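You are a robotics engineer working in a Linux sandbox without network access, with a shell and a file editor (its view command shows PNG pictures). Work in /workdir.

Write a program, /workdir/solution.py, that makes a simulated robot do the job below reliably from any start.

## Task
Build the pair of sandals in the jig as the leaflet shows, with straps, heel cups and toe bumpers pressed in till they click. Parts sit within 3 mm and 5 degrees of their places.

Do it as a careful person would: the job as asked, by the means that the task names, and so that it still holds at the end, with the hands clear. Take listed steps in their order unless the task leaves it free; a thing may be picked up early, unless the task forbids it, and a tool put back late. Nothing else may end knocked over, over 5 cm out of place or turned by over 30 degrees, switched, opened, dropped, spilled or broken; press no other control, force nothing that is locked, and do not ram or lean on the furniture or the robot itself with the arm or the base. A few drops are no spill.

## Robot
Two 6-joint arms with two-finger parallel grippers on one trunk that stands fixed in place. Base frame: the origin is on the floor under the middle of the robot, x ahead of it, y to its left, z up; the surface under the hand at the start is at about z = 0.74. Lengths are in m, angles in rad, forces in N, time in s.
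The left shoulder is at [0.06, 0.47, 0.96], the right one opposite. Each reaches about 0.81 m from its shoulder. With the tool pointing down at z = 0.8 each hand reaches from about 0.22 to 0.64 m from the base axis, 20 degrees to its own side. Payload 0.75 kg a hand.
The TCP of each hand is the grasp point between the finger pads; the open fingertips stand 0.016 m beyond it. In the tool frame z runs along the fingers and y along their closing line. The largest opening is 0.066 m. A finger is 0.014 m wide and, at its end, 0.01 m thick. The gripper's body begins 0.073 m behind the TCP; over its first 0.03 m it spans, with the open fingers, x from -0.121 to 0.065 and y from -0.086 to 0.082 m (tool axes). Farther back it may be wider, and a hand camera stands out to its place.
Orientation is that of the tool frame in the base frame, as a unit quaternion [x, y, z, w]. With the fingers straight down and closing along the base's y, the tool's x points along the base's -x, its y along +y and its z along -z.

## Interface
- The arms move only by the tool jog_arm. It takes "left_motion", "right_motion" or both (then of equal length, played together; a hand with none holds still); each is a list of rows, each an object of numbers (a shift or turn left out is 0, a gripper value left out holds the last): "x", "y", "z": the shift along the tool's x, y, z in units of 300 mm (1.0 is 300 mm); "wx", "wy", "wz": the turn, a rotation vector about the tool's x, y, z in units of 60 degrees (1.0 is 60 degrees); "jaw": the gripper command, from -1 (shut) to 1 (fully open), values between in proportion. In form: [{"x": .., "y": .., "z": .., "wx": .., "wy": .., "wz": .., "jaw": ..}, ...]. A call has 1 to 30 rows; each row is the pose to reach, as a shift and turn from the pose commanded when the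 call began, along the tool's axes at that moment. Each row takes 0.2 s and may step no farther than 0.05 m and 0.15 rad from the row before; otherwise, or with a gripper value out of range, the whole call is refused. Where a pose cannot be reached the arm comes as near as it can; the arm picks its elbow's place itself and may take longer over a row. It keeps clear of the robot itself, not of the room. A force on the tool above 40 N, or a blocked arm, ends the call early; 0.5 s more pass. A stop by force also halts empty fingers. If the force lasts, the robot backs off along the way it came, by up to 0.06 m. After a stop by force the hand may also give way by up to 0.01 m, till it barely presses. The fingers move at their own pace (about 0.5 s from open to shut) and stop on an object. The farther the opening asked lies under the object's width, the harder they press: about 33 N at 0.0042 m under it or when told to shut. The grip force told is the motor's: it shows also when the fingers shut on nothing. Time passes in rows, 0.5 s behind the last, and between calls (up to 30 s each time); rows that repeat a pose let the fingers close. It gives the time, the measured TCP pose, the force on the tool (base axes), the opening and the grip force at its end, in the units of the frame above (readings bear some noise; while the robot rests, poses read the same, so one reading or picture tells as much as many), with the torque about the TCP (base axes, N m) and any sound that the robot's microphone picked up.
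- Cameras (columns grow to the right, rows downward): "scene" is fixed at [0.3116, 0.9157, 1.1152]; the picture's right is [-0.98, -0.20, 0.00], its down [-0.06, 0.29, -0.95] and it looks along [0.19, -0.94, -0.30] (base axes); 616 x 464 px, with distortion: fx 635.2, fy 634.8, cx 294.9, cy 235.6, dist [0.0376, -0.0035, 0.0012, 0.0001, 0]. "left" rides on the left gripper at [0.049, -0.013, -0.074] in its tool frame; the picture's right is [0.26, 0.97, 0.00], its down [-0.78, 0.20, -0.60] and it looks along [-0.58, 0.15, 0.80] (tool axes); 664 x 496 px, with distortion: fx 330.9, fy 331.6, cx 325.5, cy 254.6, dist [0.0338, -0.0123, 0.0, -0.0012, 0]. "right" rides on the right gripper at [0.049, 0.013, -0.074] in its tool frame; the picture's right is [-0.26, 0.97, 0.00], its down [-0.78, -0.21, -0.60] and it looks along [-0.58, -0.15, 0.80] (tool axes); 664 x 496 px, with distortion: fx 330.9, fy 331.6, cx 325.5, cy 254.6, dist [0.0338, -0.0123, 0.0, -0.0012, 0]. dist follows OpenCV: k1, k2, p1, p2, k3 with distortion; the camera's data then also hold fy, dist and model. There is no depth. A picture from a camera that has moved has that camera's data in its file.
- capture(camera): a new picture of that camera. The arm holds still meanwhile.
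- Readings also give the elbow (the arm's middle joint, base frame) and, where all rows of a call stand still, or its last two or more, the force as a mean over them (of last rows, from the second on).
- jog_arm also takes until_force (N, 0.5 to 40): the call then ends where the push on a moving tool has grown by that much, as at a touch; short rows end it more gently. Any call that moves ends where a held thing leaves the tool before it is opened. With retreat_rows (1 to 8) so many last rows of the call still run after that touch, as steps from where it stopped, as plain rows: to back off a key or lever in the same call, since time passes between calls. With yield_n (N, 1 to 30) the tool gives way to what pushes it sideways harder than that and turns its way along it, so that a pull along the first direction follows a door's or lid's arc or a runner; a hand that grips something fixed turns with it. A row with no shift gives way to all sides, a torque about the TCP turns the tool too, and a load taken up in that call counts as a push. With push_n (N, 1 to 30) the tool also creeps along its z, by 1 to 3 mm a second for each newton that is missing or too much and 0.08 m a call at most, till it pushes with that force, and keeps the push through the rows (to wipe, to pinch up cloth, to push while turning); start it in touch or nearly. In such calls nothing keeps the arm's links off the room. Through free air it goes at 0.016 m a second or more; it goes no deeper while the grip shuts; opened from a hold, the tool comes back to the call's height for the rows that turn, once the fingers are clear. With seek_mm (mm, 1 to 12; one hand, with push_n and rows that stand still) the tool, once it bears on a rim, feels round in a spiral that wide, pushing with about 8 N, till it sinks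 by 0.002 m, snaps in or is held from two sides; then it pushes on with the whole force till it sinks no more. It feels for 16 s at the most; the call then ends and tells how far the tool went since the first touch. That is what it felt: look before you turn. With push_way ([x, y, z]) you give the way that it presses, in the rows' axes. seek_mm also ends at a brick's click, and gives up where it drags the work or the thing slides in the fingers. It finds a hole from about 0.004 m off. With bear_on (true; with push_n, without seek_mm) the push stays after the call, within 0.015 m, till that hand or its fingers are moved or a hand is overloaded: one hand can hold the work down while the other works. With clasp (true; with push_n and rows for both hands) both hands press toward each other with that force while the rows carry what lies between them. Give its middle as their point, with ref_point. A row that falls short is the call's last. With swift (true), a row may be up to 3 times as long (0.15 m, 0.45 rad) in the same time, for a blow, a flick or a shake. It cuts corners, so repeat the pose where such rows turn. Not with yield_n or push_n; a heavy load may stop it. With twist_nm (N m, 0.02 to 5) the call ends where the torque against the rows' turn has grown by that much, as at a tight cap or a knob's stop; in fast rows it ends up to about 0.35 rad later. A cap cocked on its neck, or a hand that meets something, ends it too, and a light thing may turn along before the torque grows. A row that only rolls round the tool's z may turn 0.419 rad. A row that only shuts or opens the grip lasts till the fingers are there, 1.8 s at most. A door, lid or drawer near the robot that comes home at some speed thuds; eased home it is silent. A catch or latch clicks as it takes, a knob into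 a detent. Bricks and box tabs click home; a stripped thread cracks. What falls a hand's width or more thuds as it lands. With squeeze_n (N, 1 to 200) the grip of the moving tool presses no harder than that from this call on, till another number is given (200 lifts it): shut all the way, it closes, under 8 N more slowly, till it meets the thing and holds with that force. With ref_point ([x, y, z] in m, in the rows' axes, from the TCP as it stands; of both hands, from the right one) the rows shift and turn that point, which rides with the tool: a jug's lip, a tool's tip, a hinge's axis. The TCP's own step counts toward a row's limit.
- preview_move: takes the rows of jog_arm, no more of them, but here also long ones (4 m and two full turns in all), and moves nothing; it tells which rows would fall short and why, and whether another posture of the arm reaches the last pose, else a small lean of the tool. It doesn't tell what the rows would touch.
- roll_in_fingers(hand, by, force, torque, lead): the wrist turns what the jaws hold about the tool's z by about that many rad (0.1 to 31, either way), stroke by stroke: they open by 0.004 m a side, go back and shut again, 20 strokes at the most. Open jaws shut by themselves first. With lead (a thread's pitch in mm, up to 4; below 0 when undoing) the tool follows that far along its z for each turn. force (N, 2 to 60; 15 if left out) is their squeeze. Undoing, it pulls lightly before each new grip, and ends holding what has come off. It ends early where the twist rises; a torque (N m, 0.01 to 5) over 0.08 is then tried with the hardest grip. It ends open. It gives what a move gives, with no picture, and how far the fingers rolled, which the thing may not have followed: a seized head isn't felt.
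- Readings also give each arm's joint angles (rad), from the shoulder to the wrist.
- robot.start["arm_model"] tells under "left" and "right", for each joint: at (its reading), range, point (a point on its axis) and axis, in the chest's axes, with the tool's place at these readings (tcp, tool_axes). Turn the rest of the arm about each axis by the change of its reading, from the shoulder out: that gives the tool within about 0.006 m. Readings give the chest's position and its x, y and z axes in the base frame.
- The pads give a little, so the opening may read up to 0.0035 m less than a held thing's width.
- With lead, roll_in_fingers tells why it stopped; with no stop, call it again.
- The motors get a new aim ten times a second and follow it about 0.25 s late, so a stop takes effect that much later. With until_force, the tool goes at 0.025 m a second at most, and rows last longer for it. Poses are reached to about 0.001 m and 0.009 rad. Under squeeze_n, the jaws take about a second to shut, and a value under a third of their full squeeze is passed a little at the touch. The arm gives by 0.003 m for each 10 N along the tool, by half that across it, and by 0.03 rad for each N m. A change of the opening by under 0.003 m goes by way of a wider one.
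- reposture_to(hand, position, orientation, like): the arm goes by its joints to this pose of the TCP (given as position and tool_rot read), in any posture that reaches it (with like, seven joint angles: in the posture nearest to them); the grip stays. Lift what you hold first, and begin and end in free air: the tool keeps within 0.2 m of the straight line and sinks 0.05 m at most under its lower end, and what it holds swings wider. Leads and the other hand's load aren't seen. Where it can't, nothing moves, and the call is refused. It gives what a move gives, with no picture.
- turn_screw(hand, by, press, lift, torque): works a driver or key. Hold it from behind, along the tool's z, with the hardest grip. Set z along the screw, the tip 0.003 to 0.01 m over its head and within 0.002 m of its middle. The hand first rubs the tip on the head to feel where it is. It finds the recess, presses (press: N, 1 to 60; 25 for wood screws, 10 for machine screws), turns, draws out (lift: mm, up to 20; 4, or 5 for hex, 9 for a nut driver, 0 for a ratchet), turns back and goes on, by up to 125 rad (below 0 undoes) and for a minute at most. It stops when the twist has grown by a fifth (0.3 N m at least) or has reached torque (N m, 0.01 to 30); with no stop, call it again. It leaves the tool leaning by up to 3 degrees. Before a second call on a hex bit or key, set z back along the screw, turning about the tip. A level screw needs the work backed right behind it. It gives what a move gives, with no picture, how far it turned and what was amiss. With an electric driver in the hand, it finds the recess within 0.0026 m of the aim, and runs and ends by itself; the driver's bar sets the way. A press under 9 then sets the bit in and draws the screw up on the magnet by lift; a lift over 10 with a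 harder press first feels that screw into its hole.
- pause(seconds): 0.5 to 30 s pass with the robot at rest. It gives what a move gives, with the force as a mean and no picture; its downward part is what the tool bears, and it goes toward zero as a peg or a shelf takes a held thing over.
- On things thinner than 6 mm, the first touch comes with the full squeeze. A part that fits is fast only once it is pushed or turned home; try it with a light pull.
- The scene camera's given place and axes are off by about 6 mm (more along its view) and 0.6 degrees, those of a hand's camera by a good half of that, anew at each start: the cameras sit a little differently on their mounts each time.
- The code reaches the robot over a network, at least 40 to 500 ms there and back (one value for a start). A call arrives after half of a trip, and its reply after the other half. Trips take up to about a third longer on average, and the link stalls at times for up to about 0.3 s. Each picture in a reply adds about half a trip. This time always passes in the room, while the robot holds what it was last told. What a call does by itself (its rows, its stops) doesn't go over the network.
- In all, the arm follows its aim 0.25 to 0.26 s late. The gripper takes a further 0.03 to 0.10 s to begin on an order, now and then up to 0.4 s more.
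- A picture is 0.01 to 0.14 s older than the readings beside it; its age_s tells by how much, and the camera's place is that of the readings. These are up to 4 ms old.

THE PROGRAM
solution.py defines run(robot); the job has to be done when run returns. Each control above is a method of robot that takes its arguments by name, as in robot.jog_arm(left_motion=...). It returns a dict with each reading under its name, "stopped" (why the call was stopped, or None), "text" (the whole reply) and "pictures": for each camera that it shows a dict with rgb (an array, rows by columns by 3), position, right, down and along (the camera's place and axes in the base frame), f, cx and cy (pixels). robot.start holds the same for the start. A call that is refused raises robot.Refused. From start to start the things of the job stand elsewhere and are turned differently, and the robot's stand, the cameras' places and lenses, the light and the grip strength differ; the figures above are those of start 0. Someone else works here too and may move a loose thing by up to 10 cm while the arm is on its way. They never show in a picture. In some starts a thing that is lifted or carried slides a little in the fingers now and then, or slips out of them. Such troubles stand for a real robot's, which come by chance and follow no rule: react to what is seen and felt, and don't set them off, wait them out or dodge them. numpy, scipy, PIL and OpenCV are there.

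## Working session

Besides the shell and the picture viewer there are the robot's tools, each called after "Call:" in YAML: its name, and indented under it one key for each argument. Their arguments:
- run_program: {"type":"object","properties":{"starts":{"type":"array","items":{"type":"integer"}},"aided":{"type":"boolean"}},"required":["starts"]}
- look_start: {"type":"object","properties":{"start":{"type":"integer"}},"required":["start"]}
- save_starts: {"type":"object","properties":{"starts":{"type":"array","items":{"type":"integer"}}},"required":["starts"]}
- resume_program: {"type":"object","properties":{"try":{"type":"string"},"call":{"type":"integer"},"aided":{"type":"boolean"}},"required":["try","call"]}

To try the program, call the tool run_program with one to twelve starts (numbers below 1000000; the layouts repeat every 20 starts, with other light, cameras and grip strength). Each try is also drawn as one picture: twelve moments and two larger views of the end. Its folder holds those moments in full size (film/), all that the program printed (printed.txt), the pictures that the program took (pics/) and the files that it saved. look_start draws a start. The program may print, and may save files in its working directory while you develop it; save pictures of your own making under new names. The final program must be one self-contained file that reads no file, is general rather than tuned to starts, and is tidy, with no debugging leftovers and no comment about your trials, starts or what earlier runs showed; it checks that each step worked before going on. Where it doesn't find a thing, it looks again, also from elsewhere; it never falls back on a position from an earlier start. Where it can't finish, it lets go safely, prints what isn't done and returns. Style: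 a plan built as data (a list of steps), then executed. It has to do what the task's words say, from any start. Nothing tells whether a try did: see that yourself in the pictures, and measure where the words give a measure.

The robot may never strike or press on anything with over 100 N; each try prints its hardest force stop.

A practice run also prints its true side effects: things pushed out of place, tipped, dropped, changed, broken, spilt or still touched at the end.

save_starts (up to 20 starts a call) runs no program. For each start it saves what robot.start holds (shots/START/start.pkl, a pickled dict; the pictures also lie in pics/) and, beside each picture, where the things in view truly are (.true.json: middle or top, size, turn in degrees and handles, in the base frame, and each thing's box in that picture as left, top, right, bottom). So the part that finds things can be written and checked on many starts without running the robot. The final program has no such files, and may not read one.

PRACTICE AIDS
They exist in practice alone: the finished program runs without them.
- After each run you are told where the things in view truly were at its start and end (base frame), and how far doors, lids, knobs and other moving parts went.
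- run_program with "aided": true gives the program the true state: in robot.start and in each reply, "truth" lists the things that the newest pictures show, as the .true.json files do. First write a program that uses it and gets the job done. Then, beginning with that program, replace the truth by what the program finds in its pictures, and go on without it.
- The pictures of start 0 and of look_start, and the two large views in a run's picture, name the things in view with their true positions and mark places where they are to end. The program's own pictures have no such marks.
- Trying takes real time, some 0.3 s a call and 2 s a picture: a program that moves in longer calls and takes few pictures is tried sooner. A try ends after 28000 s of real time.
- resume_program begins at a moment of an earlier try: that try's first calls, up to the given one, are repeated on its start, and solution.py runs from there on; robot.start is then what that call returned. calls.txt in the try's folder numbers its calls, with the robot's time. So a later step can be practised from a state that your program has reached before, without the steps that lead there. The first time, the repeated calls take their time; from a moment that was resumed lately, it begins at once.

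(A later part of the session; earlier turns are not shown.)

Call:
run_program:
  starts: [35,36,38,39,22,25,31,34,37,30,23,27]
  aided: true

```text
start 35: the program ran to its end; ended at 1009 s after 499 calls; force stops 0; side effects: none; picture: runs/027_start35/film.png
truly, at the start (base frame, m): left outsole middle [0.481, 0.135, 0.746], turned -7.0 degrees; left footbed middle [0.501, 0.25, 0.746], turned 0.0 degrees; heel cushion middle [0.349, 0.36, 0.75], turned -21.0 degrees; ball cushion middle [0.429, 0.375, 0.75], turned 10.0 degrees; shank middle [0.566, 0.378, 0.747], turned 30.0 degrees; right outsole middle [0.492, -0.249, 0.746], turned 6.0 degrees; right footbed middle [0.501, -0.368, 0.746], turned 1.0 degrees; heel cushion middle [0.361, -0.403, 0.75], turned 30.0 degrees; ball cushion middle [0.444, -0.471, 0.75], turned -4.0 degrees; shank middle [0.531, -0.442, 0.747], turned -29.0 degrees; heel cup middle [0.64, -0.007, 0.77], turned 0.0 degrees; toe bumper middle [0.64, 0.076, 0.762], turned 0.0 degrees; instep strap middle [0.64, 0.159, 0.777], turned 0.0 degrees; middle strap middle [0.64, 0.242, 0.772], turned 0.0 degrees; toe strap middle [0.64, 0.325, 0.768], turned 0.0 degrees; heel cup middle [0.64, -0.093, 0.77], turned 0.0 degrees
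truly, at the end (base frame, m): left outsole middle [0.464, 0.01, 0.751], turned 0.0 degrees; left footbed middle [0.464, 0.01, 0.763], turned 1.0 degrees; heel cushion middle [0.4, 0.012, 0.76], turned -14.0 degrees; ball cushion middle [0.5, 0.011, 0.76], turned 1.0 degrees; right outsole middle [0.464, -0.11, 0.751], turned 0.0 degrees; right footbed middle [0.464, -0.111, 0.763], turned -1.0 degrees; heel cushion middle [0.4, -0.112, 0.76], turned 22.0 degrees; ball cushion middle [0.501, -0.11, 0.76], turned -1.0 degrees; heel cup middle [0.378, 0.012, 0.777], turned 1.0 degrees; toe bumper middle [0.551, 0.006, 0.769], turned 0.0 degrees; instep strap middle [0.451, 0.013, 0.784], turned 1.0 degrees; middle strap middle [0.483, 0.012, 0.779], turned 0.0 degrees; toe strap middle [0.515, 0.009, 0.774], turned 1.0 degrees; heel cup middle [0.378, -0.112, 0.777], turned 0.0 degrees; toe bumper middle [0.551, -0.106, 0.769], turned 0.0 degrees; instep strap middle [0.451, -0.113, 0.784], turned -1.0 degrees
Both sandals are built.
calls 499 pics 132 real 1314 cpu 149

start 36: the program ran to its end; ended at 1207 s after 507 calls; force stops 0; side effects: none; picture: runs/027_start36/film.png
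truly, at the start (base frame, m): left outsole middle [0.48, 0.133, 0.746], turned -4.0 degrees; left footbed middle [0.429, 0.255, 0.746], turned 6.0 degrees; heel cushion middle [0.361, 0.377, 0.75], turned -33.0 degrees; ball cushion middle [0.447, 0.383, 0.75], turned -24.0 degrees; shank middle [0.522, 0.336, 0.747], turned -14.0 degrees; right outsole middle [0.441, -0.227, 0.746], turned 3.0 degrees; right footbed middle [0.434, -0.363, 0.746], turned 2.0 degrees; heel cushion middle [0.382, -0.456, 0.75], turned -8.0 degrees; ball cushion middle [0.449, -0.472, 0.75], turned -28.0 degrees; shank middle [0.527, -0.455, 0.747], turned -27.0 degrees; heel cup middle [0.64, -0.007, 0.77], turned 0.0 degrees; toe bumper middle [0.64, 0.076, 0.762], turned 0.0 degrees; instep strap middle [0.64, 0.159, 0.777], turned 0.0 degrees; middle strap middle [0.64, 0.242, 0.772], turned 0.0 degrees; toe strap middle [0.64, 0.325, 0.768], turned 0.0 degrees; heel cup middle [0.64, -0.093, 0.77], turned 0.0 degrees
truly, at the end (base frame, m): left outsole middle [0.464, 0.01, 0.751], turned 0.0 degrees; left footbed middle [0.464, 0.01, 0.763], turned 1.0 degrees; heel cushion middle [0.399, 0.012, 0.76], turned -38.0 degrees; ball cushion middle [0.5, 0.011, 0.76], turned 2.0 degrees; right outsole middle [0.465, -0.11, 0.751], turned 0.0 degrees; right footbed middle [0.464, -0.111, 0.763], turned 0.0 degrees; heel cushion middle [0.399, -0.112, 0.76], turned 0.0 degrees; ball cushion middle [0.5, -0.111, 0.76], turned -1.0 degrees; heel cup middle [0.378, 0.011, 0.777], turned 1.0 degrees; toe bumper middle [0.551, 0.006, 0.769], turned 1.0 degrees; instep strap middle [0.451, 0.012, 0.784], turned 1.0 degrees; middle strap middle [0.483, 0.012, 0.779], turned 1.0 degrees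; toe strap middle [0.515, 0.009, 0.774], turned 1.0 degrees; heel cup middle [0.378, -0.112, 0.777], turned 0.0 degrees; toe bumper middle [0.551, -0.106, 0.769], turned 0.0 degrees; instep strap middle [0.451, -0.113, 0.784], turned 0.0 degrees
Both sandals are built.
calls 507 pics 130 real 1442 cpu 149

start 38: the program ran to its end; ended at 908 s after 456 calls; force stops 0; side effects: none; picture: runs/027_start38/film.png
truly, at the start (base frame, m): left outsole middle [0.493, 0.152, 0.746], turned -3.0 degrees; left footbed middle [0.488, 0.265, 0.746], turned 4.0 degrees; heel cushion middle [0.342, 0.258, 0.75], turned 2.0 degrees; ball cushion middle [0.453, 0.375, 0.75], turned 11.0 degrees; shank middle [0.564, 0.366, 0.747], turned 3.0 degrees; right outsole middle [0.453, -0.256, 0.746], turned 1.0 degrees; right footbed middle [0.428, -0.363, 0.746], turned -4.0 degrees; heel cushion middle [0.404, -0.493, 0.75], turned -11.0 degrees; ball cushion middle [0.464, -0.489, 0.75], turned -38.0 degrees; shank middle [0.491, -0.439, 0.747], turned 25.0 degrees; heel cup middle [0.64, -0.007, 0.77], turned 0.0 degrees; toe bumper middle [0.64, 0.076, 0.762], turned 0.0 degrees; instep strap middle [0.64, 0.159, 0.777], turned 0.0 degrees; middle strap middle [0.64, 0.242, 0.772], turned 0.0 degrees; toe strap middle [0.64, 0.325, 0.768], turned 0.0 degrees; heel cup middle [0.64, -0.093, 0.77], turned 0.0 degrees
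truly, at the end (base frame, m): left outsole middle [0.464, 0.01, 0.751], turned 0.0 degrees; left footbed middle [0.464, 0.01, 0.763], turned 1.0 degrees; heel cushion middle [0.399, 0.012, 0.76], turned 1.0 degrees; ball cushion middle [0.5, 0.01, 0.76], turned 1.0 degrees; right outsole middle [0.464, -0.111, 0.751], turned 0.0 degrees; right footbed middle [0.464, -0.111, 0.763], turned 0.0 degrees; heel cushion middle [0.399, -0.113, 0.76], turned -23.0 degrees; ball cushion middle [0.5, -0.111, 0.76], turned -1.0 degrees; heel cup middle [0.378, 0.012, 0.777], turned 1.0 degrees; toe bumper middle [0.551, 0.006, 0.769], turned 0.0 degrees; instep strap middle [0.451, 0.013, 0.784], turned 1.0 degrees; middle strap middle [0.483, 0.012, 0.779], turned 1.0 degrees; toe strap middle [0.515, 0.009, 0.774], turned 0.0 degrees; heel cup middle [0.378, -0.112, 0.777], turned 0.0 degrees; toe bumper middle [0.551, -0.106, 0.769], turned 0.0 degrees; instep strap middle [0.451, -0.113, 0.784], turned -1.0 degrees
Both sandals are built.
calls 456 pics 125 real 1170 cpu 141

start 39: the program ran to its end; ended at 1017 s after 461 calls; force stops 0; side effects: none; picture: runs/027_start39/film.png
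truly, at the start (base frame, m): left outsole middle [0.496, 0.141, 0.746], turned 1.0 degrees; left footbed middle [0.487, 0.256, 0.746], turned -4.0 degrees; heel cushion middle [0.345, 0.351, 0.75], turned 23.0 degrees; ball cushion middle [0.503, 0.388, 0.75], turned 4.0 degrees; shank middle [0.409, 0.346, 0.747], turned -29.0 degrees; right outsole middle [0.427, -0.256, 0.746], turned 1.0 degrees; right footbed middle [0.461, -0.358, 0.746], turned 3.0 degrees; heel cushion middle [0.383, -0.438, 0.75], turned -16.0 degrees; ball cushion middle [0.436, -0.459, 0.75], turned 22.0 degrees; shank middle [0.52, -0.467, 0.747], turned -21.0 degrees; heel cup middle [0.64, -0.007, 0.77], turned 0.0 degrees; toe bumper middle [0.64, 0.076, 0.762], turned 0.0 degrees; instep strap middle [0.64, 0.159, 0.777], turned 0.0 degrees; middle strap middle [0.64, 0.242, 0.772], turned 0.0 degrees; toe strap middle [0.64, 0.325, 0.768], turned 0.0 degrees; heel cup middle [0.64, -0.093, 0.77], turned 0.0 degrees
truly, at the end (base frame, m): left outsole middle [0.464, 0.01, 0.751], turned 0.0 degrees; left footbed middle [0.464, 0.01, 0.763], turned 0.0 degrees; heel cushion middle [0.399, 0.012, 0.76], turned 23.0 degrees; ball cushion middle [0.501, 0.01, 0.76], turned 1.0 degrees; right outsole middle [0.464, -0.11, 0.751], turned 0.0 degrees; right footbed middle [0.465, -0.11, 0.763], turned 0.0 degrees; heel cushion middle [0.399, -0.112, 0.76], turned -14.0 degrees; ball cushion middle [0.5, -0.111, 0.76], turned -1.0 degrees; heel cup middle [0.378, 0.012, 0.777], turned 0.0 degrees; toe bumper middle [0.551, 0.006, 0.769], turned 0.0 degrees; instep strap middle [0.451, 0.013, 0.784], turned 1.0 degrees; middle strap middle [0.483, 0.012, 0.779], turned 1.0 degrees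; toe strap middle [0.515, 0.009, 0.774], turned 1.0 degrees; heel cup middle [0.378, -0.112, 0.777], turned 0.0 degrees; toe bumper middle [0.551, -0.106, 0.769], turned -1.0 degrees; instep strap middle [0.451, -0.113, 0.784], turned -1.0 degrees
Both sandals are built.
calls 461 pics 122 real 1211 cpu 139

start 22: the program ran to its end; ended at 1024 s after 504 calls; force stops 0; side effects: none; picture: runs/027_start22/film.png
truly, at the start (base frame, m): left outsole middle [0.439, 0.132, 0.746], turned -3.0 degrees; left footbed middle [0.439, 0.242, 0.746], turned 9.0 degrees; heel cushion middle [0.36, 0.371, 0.75], turned 4.0 degrees; ball cushion middle [0.477, 0.375, 0.75], turned -14.0 degrees; shank middle [0.573, 0.323, 0.747], turned 23.0 degrees; right outsole middle [0.46, -0.241, 0.746], turned -2.0 degrees; right footbed middle [0.455, -0.344, 0.746], turned -2.0 degrees; heel cushion middle [0.427, -0.468, 0.75], turned -11.0 degrees; ball cushion middle [0.479, -0.49, 0.75], turned 9.0 degrees; shank middle [0.562, -0.458, 0.747], turned -6.0 degrees; heel cup middle [0.64, -0.007, 0.77], turned 0.0 degrees; toe bumper middle [0.64, 0.076, 0.762], turned 0.0 degrees; instep strap middle [0.64, 0.159, 0.777], turned 0.0 degrees; middle strap middle [0.64, 0.242, 0.772], turned 0.0 degrees; toe strap middle [0.64, 0.325, 0.768], turned 0.0 degrees; heel cup middle [0.64, -0.093, 0.77], turned 0.0 degrees
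truly, at the end (base frame, m): left outsole middle [0.464, 0.01, 0.751], turned 0.0 degrees; left footbed middle [0.464, 0.01, 0.763], turned 1.0 degrees; heel cushion middle [0.399, 0.012, 0.76], turned 0.0 degrees; ball cushion middle [0.501, 0.011, 0.76], turned 0.0 degrees; right outsole middle [0.464, -0.11, 0.751], turned -1.0 degrees; right footbed middle [0.464, -0.11, 0.763], turned -1.0 degrees; heel cushion middle [0.399, -0.112, 0.76], turned -38.0 degrees; ball cushion middle [0.501, -0.11, 0.76], turned -1.0 degrees; heel cup middle [0.378, 0.012, 0.777], turned 0.0 degrees; toe bumper middle [0.551, 0.006, 0.769], turned 1.0 degrees; instep strap middle [0.451, 0.013, 0.784], turned 1.0 degrees; middle strap middle [0.483, 0.012, 0.779], turned 0.0 degrees; toe strap middle [0.515, 0.009, 0.774], turned 1.0 degrees; heel cup middle [0.378, -0.112, 0.777], turned 0.0 degrees; toe bumper middle [0.551, -0.106, 0.769], turned -1.0 degrees; instep strap middle [0.451, -0.113, 0.784], turned 0.0 degrees
Trouble: the left outsole slipped from the fingers. Trouble: the left footbed slipped from the fingers. Both sandals are built.
calls 504 pics 138 real 1265 cpu 161

start 25: the program ran to its end; ended at 683 s after 269 calls; force stops 0; side effects: none; picture: runs/027_start25/film.png
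truly, at the start (base frame, m): left outsole middle [0.505, 0.134, 0.746], turned 5.0 degrees; left footbed middle [0.428, 0.262, 0.746], turned -4.0 degrees; heel cushion middle [0.47, 0.394, 0.75], turned 30.0 degrees; ball cushion middle [0.459, 0.344, 0.75], turned 7.0 degrees; shank middle [0.573, 0.373, 0.747], turned -25.0 degrees; right outsole middle [0.475, -0.237, 0.746], turned 7.0 degrees; right footbed middle [0.449, -0.364, 0.746], turned -1.0 degrees; heel cushion middle [0.44, -0.492, 0.75], turned -12.0 degrees; ball cushion middle [0.431, -0.434, 0.75], turned -28.0 degrees; shank middle [0.553, -0.467, 0.747], turned 14.0 degrees; heel cup middle [0.64, -0.007, 0.77], turned 0.0 degrees; toe bumper middle [0.64, 0.076, 0.762], turned 0.0 degrees; instep strap middle [0.64, 0.159, 0.777], turned 0.0 degrees; middle strap middle [0.64, 0.242, 0.772], turned 0.0 degrees; toe strap middle [0.64, 0.325, 0.768], turned 0.0 degrees; heel cup middle [0.64, -0.093, 0.77], turned 0.0 degrees
truly, at the end (base frame, m): left outsole middle [0.465, 0.01, 0.751], turned 0.0 degrees; left footbed middle [0.428, 0.262, 0.746], turned -4.0 degrees; heel cushion middle [0.47, 0.394, 0.75], turned 30.0 degrees; ball cushion middle [0.459, 0.344, 0.75], turned 7.0 degrees; shank middle [0.573, 0.372, 0.747], turned -25.0 degrees; right outsole middle [0.464, -0.11, 0.751], turned 0.0 degrees; right footbed middle [0.449, -0.364, 0.746], turned -1.0 degrees; heel cushion middle [0.44, -0.492, 0.75], turned -12.0 degrees; ball cushion middle [0.431, -0.434, 0.75], turned -28.0 degrees; shank middle [0.448, -0.112, 0.757], turned 0.0 degrees; heel cup middle [0.64, -0.007, 0.77], turned 0.0 degrees; toe bumper middle [0.64, 0.076, 0.762], turned 0.0 degrees; instep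 strap middle [0.64, 0.159, 0.777], turned 0.0 degrees; middle strap middle [0.64, 0.242, 0.772], turned 0.0 degrees; toe strap middle [0.64, 0.325, 0.768], turned 0.0 degrees; heel cup middle [0.64, -0.093, 0.77], turned 0.0 degrees
Trouble: no hand can take the left shank where it lies. Trouble: no hand can take the left shank where it lies. Trouble: no hand can take the left shank where it lies. Trouble: no hand can take the left shank where it lies. Trouble: the fingers did not close on the left shank. Not done: left footbed, right footbed, left shank, left heel
calls 267 pics 81 real 981 cpu 239

start 31: the program ran to its end; ended at 1306 s after 537 calls; force stops 0; side effects: none; picture: runs/027_start31/film.png
truly, at the start (base frame, m): left outsole middle [0.423, 0.144, 0.746], turned -1.0 degrees; left footbed middle [0.442, 0.237, 0.746], turned -1.0 degrees; heel cushion middle [0.482, 0.393, 0.75], turned 12.0 degrees; ball cushion middle [0.439, 0.303, 0.75], turned 10.0 degrees; shank middle [0.544, 0.31, 0.747], turned 19.0 degrees; right outsole middle [0.502, -0.23, 0.746], turned 8.0 degrees; right footbed middle [0.444, -0.375, 0.746], turned -1.0 degrees; heel cushion middle [0.403, -0.483, 0.75], turned -21.0 degrees; ball cushion middle [0.498, -0.488, 0.75], turned 6.0 degrees; shank middle [0.59, -0.364, 0.747], turned -34.0 degrees; heel cup middle [0.64, -0.007, 0.77], turned 0.0 degrees; toe bumper middle [0.64, 0.076, 0.762], turned 0.0 degrees; instep strap middle [0.64, 0.159, 0.777], turned 0.0 degrees; middle strap middle [0.64, 0.242, 0.772], turned 0.0 degrees; toe strap middle [0.64, 0.325, 0.768], turned 0.0 degrees; heel cup middle [0.64, -0.093, 0.77], turned 0.0 degrees
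truly, at the end (base frame, m): left outsole middle [0.464, 0.01, 0.751], turned 0.0 degrees; left footbed middle [0.464, 0.01, 0.763], turned 1.0 degrees; heel cushion middle [0.399, 0.012, 0.76], turned 22.0 degrees; ball cushion middle [0.501, 0.011, 0.76], turned 1.0 degrees; right outsole middle [0.464, -0.11, 0.751], turned 0.0 degrees; right footbed middle [0.464, -0.111, 0.763], turned 0.0 degrees; heel cushion middle [0.4, -0.113, 0.76], turned -23.0 degrees; ball cushion middle [0.501, -0.111, 0.76], turned -1.0 degrees; heel cup middle [0.378, 0.012, 0.777], turned 0.0 degrees; toe bumper middle [0.551, 0.006, 0.769], turned 1.0 degrees; instep strap middle [0.451, 0.013, 0.784], turned 1.0 degrees; middle strap middle [0.483, 0.012, 0.779], turned 1.0 degrees; toe strap middle [0.515, 0.009, 0.774], turned 1.0 degrees; heel cup middle [0.378, -0.112, 0.777], turned 0.0 degrees; toe bumper middle [0.551, -0.106, 0.769], turned 0.0 degrees; instep strap middle [0.451, -0.113, 0.784], turned 0.0 degrees
Both sandals are built.
calls 537 pics 143 real 1553 cpu 178

start 34: the program ran to its end; ended at 965 s after 492 calls; force stops 0; side effects: none; picture: runs/027_start34/film.png
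truly, at the start (base frame, m): left outsole middle [0.471, 0.141, 0.746], turned -1.0 degrees; left footbed middle [0.46, 0.255, 0.746], turned 6.0 degrees; heel cushion middle [0.387, 0.351, 0.75], turned -1.0 degrees; ball cushion middle [0.476, 0.376, 0.75], turned -4.0 degrees; shank middle [0.544, 0.348, 0.747], turned -2.0 degrees; right outsole middle [0.489, -0.232, 0.746], turned -5.0 degrees; right footbed middle [0.477, -0.334, 0.746], turned -2.0 degrees; heel cushion middle [0.42, -0.465, 0.75], turned -28.0 degrees; ball cushion middle [0.475, -0.485, 0.75], turned -36.0 degrees; shank middle [0.577, -0.47, 0.747], turned -11.0 degrees; heel cup middle [0.64, -0.007, 0.77], turned 0.0 degrees; toe bumper middle [0.64, 0.076, 0.762], turned 0.0 degrees; instep strap middle [0.64, 0.159, 0.777], turned 0.0 degrees; middle strap middle [0.64, 0.242, 0.772], turned 0.0 degrees; toe strap middle [0.64, 0.325, 0.768], turned 0.0 degrees; heel cup middle [0.64, -0.093, 0.77], turned 0.0 degrees
truly, at the end (base frame, m): left outsole middle [0.464, 0.01, 0.751], turned 0.0 degrees; left footbed middle [0.464, 0.01, 0.763], turned 0.0 degrees; heel cushion middle [0.399, 0.012, 0.76], turned -1.0 degrees; ball cushion middle [0.5, 0.011, 0.76], turned 1.0 degrees; right outsole middle [0.464, -0.11, 0.751], turned 0.0 degrees; right footbed middle [0.464, -0.11, 0.763], turned 0.0 degrees; heel cushion middle [0.399, -0.112, 0.76], turned -26.0 degrees; ball cushion middle [0.5, -0.11, 0.76], turned -1.0 degrees; heel cup middle [0.378, 0.011, 0.777], turned 0.0 degrees; toe bumper middle [0.551, 0.006, 0.769], turned 1.0 degrees; instep strap middle [0.451, 0.012, 0.784], turned 1.0 degrees; middle strap middle [0.483, 0.012, 0.779], turned 1.0 degrees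; toe strap middle [0.515, 0.009, 0.774], turned 0.0 degrees; heel cup middle [0.378, -0.112, 0.777], turned 0.0 degrees; toe bumper middle [0.551, -0.106, 0.769], turned 0.0 degrees; instep strap middle [0.451, -0.113, 0.784], turned 0.0 degrees
Both sandals are built.
calls 492 pics 128 real 1202 cpu 140

start 37: the program ran to its end; ended at 1134 s after 550 calls; force stops 0; side effects: none; picture: runs/027_start37/film.png
truly, at the start (base frame, m): left outsole middle [0.461, 0.141, 0.746], turned 0.0 degrees; left footbed middle [0.445, 0.269, 0.746], turned 0.0 degrees; heel cushion middle [0.351, 0.368, 0.75], turned -12.0 degrees; ball cushion middle [0.441, 0.363, 0.75], turned 19.0 degrees; shank middle [0.552, 0.363, 0.747], turned 5.0 degrees; right outsole middle [0.441, -0.221, 0.746], turned -2.0 degrees; right footbed middle [0.44, -0.323, 0.746], turned 5.0 degrees; heel cushion middle [0.338, -0.48, 0.75], turned 11.0 degrees; ball cushion middle [0.448, -0.427, 0.75], turned 15.0 degrees; shank middle [0.522, -0.413, 0.747], turned -6.0 degrees; heel cup middle [0.64, -0.007, 0.77], turned 0.0 degrees; toe bumper middle [0.64, 0.076, 0.762], turned 0.0 degrees; instep strap middle [0.64, 0.159, 0.777], turned 0.0 degrees; middle strap middle [0.64, 0.242, 0.772], turned 0.0 degrees; toe strap middle [0.64, 0.325, 0.768], turned 0.0 degrees; heel cup middle [0.64, -0.093, 0.77], turned 0.0 degrees
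truly, at the end (base frame, m): left outsole middle [0.464, 0.01, 0.751], turned 1.0 degrees; left footbed middle [0.464, 0.01, 0.763], turned 1.0 degrees; heel cushion middle [0.4, 0.012, 0.76], turned -7.0 degrees; ball cushion middle [0.5, 0.011, 0.76], turned 2.0 degrees; right outsole middle [0.464, -0.111, 0.751], turned 0.0 degrees; right footbed middle [0.464, -0.111, 0.763], turned 0.0 degrees; heel cushion middle [0.4, -0.112, 0.76], turned 10.0 degrees; ball cushion middle [0.501, -0.11, 0.76], turned -1.0 degrees; heel cup middle [0.378, 0.011, 0.777], turned 1.0 degrees; toe bumper middle [0.551, 0.006, 0.769], turned 1.0 degrees; instep strap middle [0.451, 0.012, 0.784], turned 1.0 degrees; middle strap middle [0.483, 0.012, 0.779], turned 1.0 degrees; toe strap middle [0.515, 0.009, 0.774], turned 1.0 degrees; heel cup middle [0.378, -0.112, 0.777], turned 1.0 degrees; toe bumper middle [0.551, -0.106, 0.769], turned 0.0 degrees; instep strap middle [0.451, -0.113, 0.784], turned 0.0 degrees
Both sandals are built.
calls 550 pics 137 real 1421 cpu 158

start 30: the program ran to its end; ended at 1115 s after 559 calls; force stops 0; side effects: none; picture: runs/027_start30/film.png
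truly, at the start (base frame, m): left outsole middle [0.511, 0.129, 0.746], turned 3.0 degrees; left footbed middle [0.48, 0.259, 0.746], turned 7.0 degrees; heel cushion middle [0.455, 0.357, 0.75], turned 4.0 degrees; ball cushion middle [0.501, 0.388, 0.75], turned -25.0 degrees; shank middle [0.585, 0.375, 0.747], turned 18.0 degrees; right outsole middle [0.433, -0.226, 0.746], turned -4.0 degrees; right footbed middle [0.451, -0.369, 0.746], turned 2.0 degrees; heel cushion middle [0.431, -0.47, 0.75], turned 5.0 degrees; ball cushion middle [0.539, -0.479, 0.75], turned 11.0 degrees; shank middle [0.482, -0.48, 0.747], turned 29.0 degrees; heel cup middle [0.64, -0.007, 0.77], turned 0.0 degrees; toe bumper middle [0.64, 0.076, 0.762], turned 0.0 degrees; instep strap middle [0.64, 0.159, 0.777], turned 0.0 degrees; middle strap middle [0.64, 0.242, 0.772], turned 0.0 degrees; toe strap middle [0.64, 0.325, 0.768], turned 0.0 degrees; heel cup middle [0.64, -0.093, 0.77], turned 0.0 degrees
truly, at the end (base frame, m): left outsole middle [0.464, 0.01, 0.751], turned 0.0 degrees; left footbed middle [0.464, 0.01, 0.763], turned 0.0 degrees; heel cushion middle [0.399, 0.012, 0.76], turned 0.0 degrees; ball cushion middle [0.5, 0.01, 0.76], turned 0.0 degrees; right outsole middle [0.464, -0.11, 0.751], turned 0.0 degrees; right footbed middle [0.464, -0.111, 0.763], turned 0.0 degrees; heel cushion middle [0.399, -0.113, 0.76], turned 1.0 degrees; ball cushion middle [0.5, -0.111, 0.76], turned -1.0 degrees; heel cup middle [0.378, 0.012, 0.777], turned 1.0 degrees; toe bumper middle [0.551, 0.006, 0.769], turned 0.0 degrees; instep strap middle [0.451, 0.013, 0.784], turned 1.0 degrees; middle strap middle [0.483, 0.012, 0.779], turned 0.0 degrees; toe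 strap middle [0.515, 0.009, 0.774], turned 1.0 degrees; heel cup middle [0.378, -0.112, 0.777], turned 0.0 degrees; toe bumper middle [0.551, -0.106, 0.769], turned 0.0 degrees; instep strap middle [0.451, -0.113, 0.784], turned 0.0 degrees
Both sandals are built.
calls 559 pics 146 real 1385 cpu 179

start 23: the program ran to its end; ended at 1314 s after 563 calls; force stops 0; side effects: none; picture: runs/027_start23/film.png
truly, at the start (base frame, m): left outsole middle [0.492, 0.15, 0.746], turned -1.0 degrees; left footbed middle [0.443, 0.256, 0.746], turned 0.0 degrees; heel cushion middle [0.406, 0.362, 0.75], turned 16.0 degrees; ball cushion middle [0.451, 0.355, 0.75], turned 1.0 degrees; shank middle [0.5, 0.391, 0.747], turned 6.0 degrees; right outsole middle [0.437, -0.227, 0.746], turned 0.0 degrees; right footbed middle [0.434, -0.37, 0.746], turned -3.0 degrees; heel cushion middle [0.37, -0.441, 0.75], turned -4.0 degrees; ball cushion middle [0.415, -0.487, 0.75], turned 11.0 degrees; shank middle [0.529, -0.485, 0.747], turned -4.0 degrees; heel cup middle [0.64, -0.007, 0.77], turned 0.0 degrees; toe bumper middle [0.64, 0.076, 0.762], turned 0.0 degrees; instep strap middle [0.64, 0.159, 0.777], turned 0.0 degrees; middle strap middle [0.64, 0.242, 0.772], turned 0.0 degrees; toe strap middle [0.64, 0.325, 0.768], turned 0.0 degrees; heel cup middle [0.64, -0.093, 0.77], turned 0.0 degrees
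truly, at the end (base frame, m): left outsole middle [0.465, 0.01, 0.751], turned 0.0 degrees; left footbed middle [0.465, 0.01, 0.763], turned 0.0 degrees; heel cushion middle [0.4, 0.012, 0.76], turned 23.0 degrees; ball cushion middle [0.501, 0.01, 0.76], turned 1.0 degrees; right outsole middle [0.464, -0.11, 0.751], turned 0.0 degrees; right footbed middle [0.464, -0.11, 0.763], turned 0.0 degrees; heel cushion middle [0.399, -0.112, 0.76], turned -6.0 degrees; ball cushion middle [0.5, -0.11, 0.76], turned -1.0 degrees; heel cup middle [0.378, 0.012, 0.777], turned 0.0 degrees; toe bumper middle [0.551, 0.005, 0.769], turned 0.0 degrees; instep strap middle [0.451, 0.012, 0.784], turned 1.0 degrees; middle strap middle [0.483, 0.011, 0.779], turned 0.0 degrees; toe strap middle [0.515, 0.008, 0.774], turned 0.0 degrees; heel cup middle [0.378, -0.112, 0.777], turned 0.0 degrees; toe bumper middle [0.551, -0.106, 0.769], turned 0.0 degrees; instep strap middle [0.451, -0.112, 0.784], turned -1.0 degrees
Both sandals are built.
calls 563 pics 138 real 1492 cpu 161

start 27: the program ran to its end; ended at 1015 s after 503 calls; force stops 0; side effects: none; picture: runs/027_start27/film.png
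truly, at the start (base frame, m): left outsole middle [0.469, 0.154, 0.746], turned 2.0 degrees; left footbed middle [0.444, 0.272, 0.746], turned -2.0 degrees; heel cushion middle [0.38, 0.354, 0.75], turned 39.0 degrees; ball cushion middle [0.452, 0.356, 0.75], turned -20.0 degrees; shank middle [0.558, 0.369, 0.747], turned -18.0 degrees; right outsole middle [0.5, -0.239, 0.746], turned 8.0 degrees; right footbed middle [0.426, -0.35, 0.746], turned 3.0 degrees; heel cushion middle [0.365, -0.44, 0.75], turned 24.0 degrees; ball cushion middle [0.501, -0.48, 0.75], turned -36.0 degrees; shank middle [0.589, -0.435, 0.747], turned 23.0 degrees; heel cup middle [0.64, -0.007, 0.77], turned 0.0 degrees; toe bumper middle [0.64, 0.076, 0.762], turned 0.0 degrees; instep strap middle [0.64, 0.159, 0.777], turned 0.0 degrees; middle strap middle [0.64, 0.242, 0.772], turned 0.0 degrees; toe strap middle [0.64, 0.325, 0.768], turned 0.0 degrees; heel cup middle [0.64, -0.093, 0.77], turned 0.0 degrees
truly, at the end (base frame, m): left outsole middle [0.464, 0.01, 0.751], turned 0.0 degrees; left footbed middle [0.464, 0.01, 0.763], turned 0.0 degrees; heel cushion middle [0.4, 0.012, 0.76], turned 38.0 degrees; ball cushion middle [0.501, 0.01, 0.76], turned -179.0 degrees; right outsole middle [0.464, -0.11, 0.751], turned 0.0 degrees; right footbed middle [0.464, -0.111, 0.763], turned 0.0 degrees; heel cushion middle [0.399, -0.112, 0.76], turned 22.0 degrees; ball cushion middle [0.501, -0.111, 0.76], turned 0.0 degrees; heel cup middle [0.378, 0.012, 0.777], turned 0.0 degrees; toe bumper middle [0.551, 0.006, 0.769], turned 1.0 degrees; instep strap middle [0.451, 0.013, 0.784], turned 1.0 degrees; middle strap middle [0.483, 0.012, 0.779], turned 0.0 degrees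; toe strap middle [0.515, 0.009, 0.774], turned 0.0 degrees; heel cup middle [0.378, -0.112, 0.777], turned 0.0 degrees; toe bumper middle [0.551, -0.106, 0.769], turned 0.0 degrees; instep strap middle [0.451, -0.113, 0.784], turned -1.0 degrees
Both sandals are built.
calls 503 pics 135 real 1308 cpu 171
```

```bash
cd /workdir && awk '/STEP fit shank 1/{f=1} f' runs/027_start25/log.txt | grep -v "reach\b" | cut -c1-170 | head -70; grep survey runs/027_start25/log.txt
```

```text
[73] == STEP fit shank 1
[73] plan left shank left [ 0  0 12 10  0  0] (12, 0) cost 11 start 9 end 1 site 0 1
[78] seen 0.33 [ 0.5 -0.1 -0.   0.  -0.  -0.1]
[86] examine left shank 0.56 [ 14.8   5.8   8.9 -25.2 -38.6  11.1]
[90] examine left shank 0.4 [ 2.9  0.4 -0.   1.7 -2.5  4.1]
[94] examine left shank 0.32 [ 0.2 -0.3  0.2 -0.  -0.1  0. ]
[98] examine left shank 0.35 [ 0.2 -0.   0.  -0.  -0.  -0. ]
[102] examine left shank 0.39 [ 1.9 -2.5 -1.  -0.6  0.9 -0. ]
[108] examine left shank 0.12 [-0.  -0.1 -0.  -0.   0.   0. ]
   !! [111] None None REACH [10.8, 4.0, 9.1] [0.9, 1.6, 0.1]
[113] examine left shank 0.04 [0. 0. 0. 0. 0. 0.]
[117] examine left shank 0.44 [  3.4  -4.3   0.2   0.4   0.6 -35. ]
[121] examine left shank 0.09 [0. 0. 0. 0. 0. 0.]
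[125] examine left shank 0.43 [  8.7 -26.5  -0.2   0.2   1.   21.9]
[129] examine left shank 0.73 [-2.1  1.3  1.1 -1.6  0.9 -0.7]
[131] examine left shank 0.79 [ 6.4 -6.9 -7.6 -0.2  1.   0.2]
[131] located left shank True [0.3184 0.1353 0.725 ] [-31. -24.  84.]
Trouble: no hand can take the left shank where it lies.
[136] examine left shank 0.73 [ 4.2 -3.   1.1 -0.6 46.8 -1.3]
[138] examine left shank 0.76 [ 2.1  4.6 -1.1  0.1  4.4 -0.5]
[138] located left shank True [0.3103 0.0129 0.7341] [-32. -29.  85.]
[138] plan left shank left [ 0  0 12 48 90  0] (-28, 3) cost 122 start 3 end 49 site 0 1
[141] seen 0.0 [0. 0. 0. 0. 0. 0.]
[148] examine left shank 0.72 [-0.  -0.1 -2.   1.  -0.8  0.5]
[150] examine left shank 0.83 [ 6.6 -2.3 -8.1  1.5 -0.   1.3]
[150] located left shank True [0.3177 0.0313 0.7237] [ 27. -30. -88.]
Trouble: no hand can take the left shank where it lies.
[155] examine left shank 0.81 [  4.8   1.8  -3.3   0.2 -38.6   0.9]
[157] examine left shank 0.72 [  8.2  -1.8 -10.6  -0.5   2.1  -0.9]
[157] located left shank True [0.319  0.2018 0.7261] [-29. -28.  86.]
Trouble: no hand can take the left shank where it lies.
[164] examine left shank 0.3 [ 0.3  0.3  0.   0.   0.  -0. ]
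[168] examine left shank 0.65 [  9.7  -6.2 -10.6  -3.    1.4  -1.7]
[168] located left shank True [0.3199 0.3531 0.7285] [ 24. -35. -90.]
Trouble: no hand can take the left shank where it lies.
[175] examine left shank 0.0 [ 0. -0. -0. -0. -0.  0.]
[179] examine left shank 0.02 [0. 0. 0. 0. 0. 0.]
[183] examine left shank 0.1 [0. 0. 0. 0. 0. 0.]
[187] examine left shank 0.1 [0. 0. 0. 0. 0. 0.]
[191] examine left shank 0.46 [ 15.5 -22.9  -0.    0.2  -0.1  15. ]
   !! [196] None None REACH [-0.2, -1.3, 0.8] [-0.6, -1.8, -1.2]
[198] examine left shank 0.0 [ 0.1  0.1  0.  -0.   0.   0. ]
   !! [199] None None REACH [-0.3, 2.1, 1.0] [0.1, -0.9, -0.2]
[203] examine left shank 0.42 [ 3.4 -5.6 -0.5  1.3  0.9  1.9]
[207] examine left shank 0.35 [-0.   0.1  0.1  0.  -0.   0. ]
[209] examine left shank 0.42 [ 1.7 -3.8  1.4 -0.7 13.7 -2.1]
[213] examine left shank 0.47 [-6.6 -8.5 -5.  -1.1  3.3 -0.6]
[219] examine left shank 0.7 [-17.6  -5.8  -4.4  20.2   0.1   4.8]
[223] examine left shank 0.49 [ 0.2 -0.4 -3.  -8.8  1.9 -1.2]
[227] examine left shank 0.42 [  1.2  -1.    1.5 -12.5  -2.2   0.7]
[229] examine left shank 0.73 [ -6.1   1.2  -5.2 -18.9   4.4   0.9]
[229] located left shank True [0.4425 0.5505 0.7379] [   6.  -24. -178.]
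[229] plan left shank left [ 0  0 12 48 90  0] (10, 0) cost 55 start 22 end 9 site 0 1
[231] seen 0.32 [-0.1 -0.   0.   0.   0.  -0. ]
[237] examine left shank 0.38 [-1.1  2.6 -1.5 -1.2  0.8  0.2]
[241] examine left shank 0.38 [ 0.7 -0.6 -0.1 -0.2 -0.1  0. ]
[243] examine left shank 0.5 [ 0.3 -1.  -0.4  2.3  0.1  0. ]
[245] examine left shank 0.81 [  0.6  -2.7  -1.2 -24.   -3.6   0.2]
[245] located left shank True [0.4957 0.5545 0.7312] [   3.  103. -147.]
Trouble: no hand can take the left shank where it lies.
[250] examine left shank 0.49 [-9.3 -1.3 -8.8 -8.5 -2.7  2.4]
[254] examine left shank 0.67 [  9.6 -11.9   1.3  -1.4 -24.1  15. ]
[254] located left shank True [0.6063 0.5406 0.7463] [-87.   1.   0.]
[254] plan left shank left [ 0  0 12 48 90  0] (52, 3) cost 150 start 50 end 30 site 0 1
[259] seen 0.41 [ 0.  -0.5  0.3  2.5 -0.9 -0.7]
[261] gap 0.0 0.048
Trouble: the fingers did not close on the left shank.
Not done: left footbed, right footbed, left shank, left heel cushion, right heel cushion, left ball cushion, right ball cushion, left heel cup, right heel cup, left toe b
[5] == STEP survey 1
[9] survey left 1 [('outsole', 0.94), ('footbed', 0.94), ('shank', 0), ('heel cushion', 0.91), ('ball cushion', 0.92)]
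[9] == STEP survey -1
[13] survey right 1 [('outsole', 0.95), ('footbed', 0.93), ('shank', 0.95), ('heel cushion', 0.86), ('ball cushion', 0.87)]
```

```bash
cd /workdir && cat src/c_models.py
```

```text
# ---------------------------------------------------------------- the things of the job (mm; left sandal, toe to +x)

SOLE = curve(@sole@, closed=True)
POCKETS = {"heel cushion": @heel@, "shank": @shank@, "ball cushion": @ball@}
INSERTS = {"heel cushion": (22, 22, 11), "shank": (48, 10, @shankr@), "ball cushion": (32, 22, @ballr@)}
SOCKETS = {"heel cup": @cuph@,
           "toe bumper": @bumh@,
           "instep strap": @insh@,
           "middle strap": @midh@,
           "toe strap": @toeh@}
WALLS = {"heel cup": (@cup@, @cupw@, @cuptop@),
         "toe bumper": (@bum@, @bumw@, @bumtop@)}
ARCHES = {"instep strap": @ins@,
          "middle strap": @mid@,
          "toe strap": @toe@}
COLOURS = {"outsole": "white", "footbed": "cork", "shank": "black", "heel cushion": "blue", "ball cushion": "pink",
           "heel cup": "teal", "toe bumper": "purple", "instep strap": "red", "middle strap": "orange",
           "toe strap": "yellow"}
SOLE_HEIGHT, TREAD, PEG = 12.0, @tread@, @peg@
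PLATE, NEST = @plate@, @nest@
RACK = @rack@
RACK_PLACES = dict(zip(SOCKETS, zip((@cupx@, @bumx@, 0, 0, 0), @slots@)))
UPRIGHT = np.eye(3)
TOPPLED = {"heel cushion": [ry(90 * DEG)], "ball cushion": [rx(90 * DEG)], "shank": [rx(90 * DEG)],
           **dict.fromkeys(WALLS, [ry(90 * DEG), ry(-90 * DEG), rx(180 * DEG)]), **dict.fromkeys(ARCHES, [ry(90 * DEG)])}
ACROSS = np.array([[0.0, 0, 1], [1, 0, 0], [0, 1, 0]])


def pegs_of(kind):
    return np.array(SOCKETS[kind]) - np.mean(SOCKETS[kind], 0)


def pocket(kind):
    length, width, radius = INSERTS[kind]
    return oblong(*POCKETS[kind], length + @clear@, width + @clear@, radius + @clear@ / 2)


def sole_prisms(kind, side):
    flip = [1, side]
    pockets = [name for name in POCKETS if kind == "outsole" or name != "shank"]
    holes = [disc(x, y, @hole@) for places in SOCKETS.values() for x, y in places] + [pocket(name) for name in pockets]
    holes = [hole * flip for hole in holes]
    if kind == "footbed":
        return [Prism(SOLE * flip, 0, SOLE_HEIGHT, "cork", (@bedbev@, @bedbev@), holes, hidden=["low"])]
    return [Prism(SOLE * flip, TREAD, SOLE_HEIGHT, "white", (0, @solebev@), holes, hidden=["low"]),
            Prism(SOLE * flip, 0, TREAD, "brown", hidden=["low", "high"], doubt=2)]


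def part_prisms(kind, side):
    """A part's shape. Its origin is under its middle; that of a pegged part is where the pegs begin."""
    colour = COLOURS[kind]
    if kind in ("outsole", "footbed"):
        return sole_prisms(kind, side)
    if kind in INSERTS:
        height, bevel = (14, @shankbev@) if kind == "shank" else (20, @cushbev@)
        return [Prism(oblong(0, 0, *INSERTS[kind]), 0, height, colour, (bevel, bevel), doubt=0.2)]
    if kind in WALLS:
        half, width, height = WALLS[kind]
        body = Prism(band(curve(both_halves(half, 1)), width, True), 0, height, colour, (0, @cupbev@), doubt=0.2)
    else:
        arch = curve(both_halves(ARCHES[kind], 0))
        outline = band(arch, np.interp(arch[:, 1:], (0, arch[:, 1].max()), @strapw@))
        body = Prism(outline, -8, 8, colour, (@strapbev@, @strapbev@), axes=ACROSS, doubt=0.25)
    return [body] + [Prism(disc(x, y, @pegd@), -PEG, 0, "peg", (@pegbev@, 0), doubt=0.15, hidden=["high"])
                     for x, y in pegs_of(kind)]


def jig_prisms():
    length, width, height = PLATE
    prisms = [Prism(oblong(0, 0, length, width, @plater@), 0, height, "green", (0, 0.5), doubt=0.5)]
    loop = resampled(SOLE)
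    outward = unit(np.roll(loop, -8, 0) - np.roll(loop, 8, 0))[:, ::-1] * [1, -1]
    line = loop + outward * (@ribgap@ + @ribw@ / 2)
    heel_end, toe_end = @ribends@
    for chosen in (loop[:, 0] < heel_end, loop[:, 0] > toe_end):
        start = np.argmax(chosen & ~np.roll(chosen, 1))
        rib = band(np.roll(line, -start, 0)[:chosen.sum():4], @ribw@) + NEST
        prisms += [Prism(rib * [1, side], height, height + @ribh@, "grey", (0, @ribbev@)) for side in (1, -1)]
    return prisms


def rack_prisms():
    length, width, height = RACK
    holes = [disc(x + dx, side * y + dy, @hole@) for kind, (x, y) in RACK_PLACES.items()
             for side in (1, -1) for dx, dy in pegs_of(kind)]
    return [Prism(oblong(0, 0, width, length, @rackr@), 0, height, "green", (0, @rackbev@), holes, doubt=0.5)]


def rack_place(kind, side):
    x, y = RACK_PLACES[kind]
    return pose(np.array([x, side * y, RACK[2]]) * MM)


def seat(kind, side):
    """Where a part belongs: an outsole in the jig, the others in the frame of the sole that takes them."""
    if kind == "outsole":
        place = (*NEST, 5)
    elif kind == "footbed":
        place = (0, 0, SOLE_HEIGHT)
    elif kind in POCKETS:
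        place = (*POCKETS[kind], TREAD)
    else:
        place = (*np.mean(SOCKETS[kind], 0), SOLE_HEIGHT)
    return pose(np.array(place) * [MM, side * MM, MM])


class Body:
    """A rigid thing. Its pose is given in its parent: the base frame (None), another body or a hand's tool."""

    def __init__(self, kind, side, prisms):
        self.kind, self.side, self.prisms = kind, side, prisms
        self.parent, self.pose, self.slot, self.quality = None, None, None, 0
        self.last_place, self.askew = None, False
        self.rims = [prism.rims() for prism in prisms]
        self.points = np.vstack([rims.reshape(-1, 3) for rims in self.rims])
        self.box = np.array([self.points.min(0), self.points.max(0)])
        self.middle, self.radius = self.box.mean(0), norm(self.box[1] - self.box[0]) / 2
        self.cell = np.clip(self.radius / 30, 2 * MM, 4 * MM)
        lattice = np.stack(np.meshgrid(*(np.arange(*ends, 0.6 * self.cell) for ends in self.box.T)), -1).reshape(-1, 3)
        self.solid = lattice[self.holds(lattice)]

    def __str__(self):
        return {1: "left ", -1: "right ", 0: ""}[self.side] + self.kind

    def edges(self, eye, spacing):
        return Edges(*(np.concatenate(column) for column in zip(*(p.edges(eye, spacing) for p in self.prisms))))

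    def hides(self, eye, points):
        return np.any([prism.hides(eye, points) for prism in self.prisms], 0)

    def holds(self, points):
        return np.any([prism.depth(points @ prism.axes / MM) > 0 for prism in self.prisms], 0)

    def resting(self, spot, axes):
        """The pose in which the body, turned to these axes, rests with its middle over a spot."""
        return pose(spot - np.r_[(axes @ self.middle)[:2], (self.points @ axes[2]).min()], axes)
```

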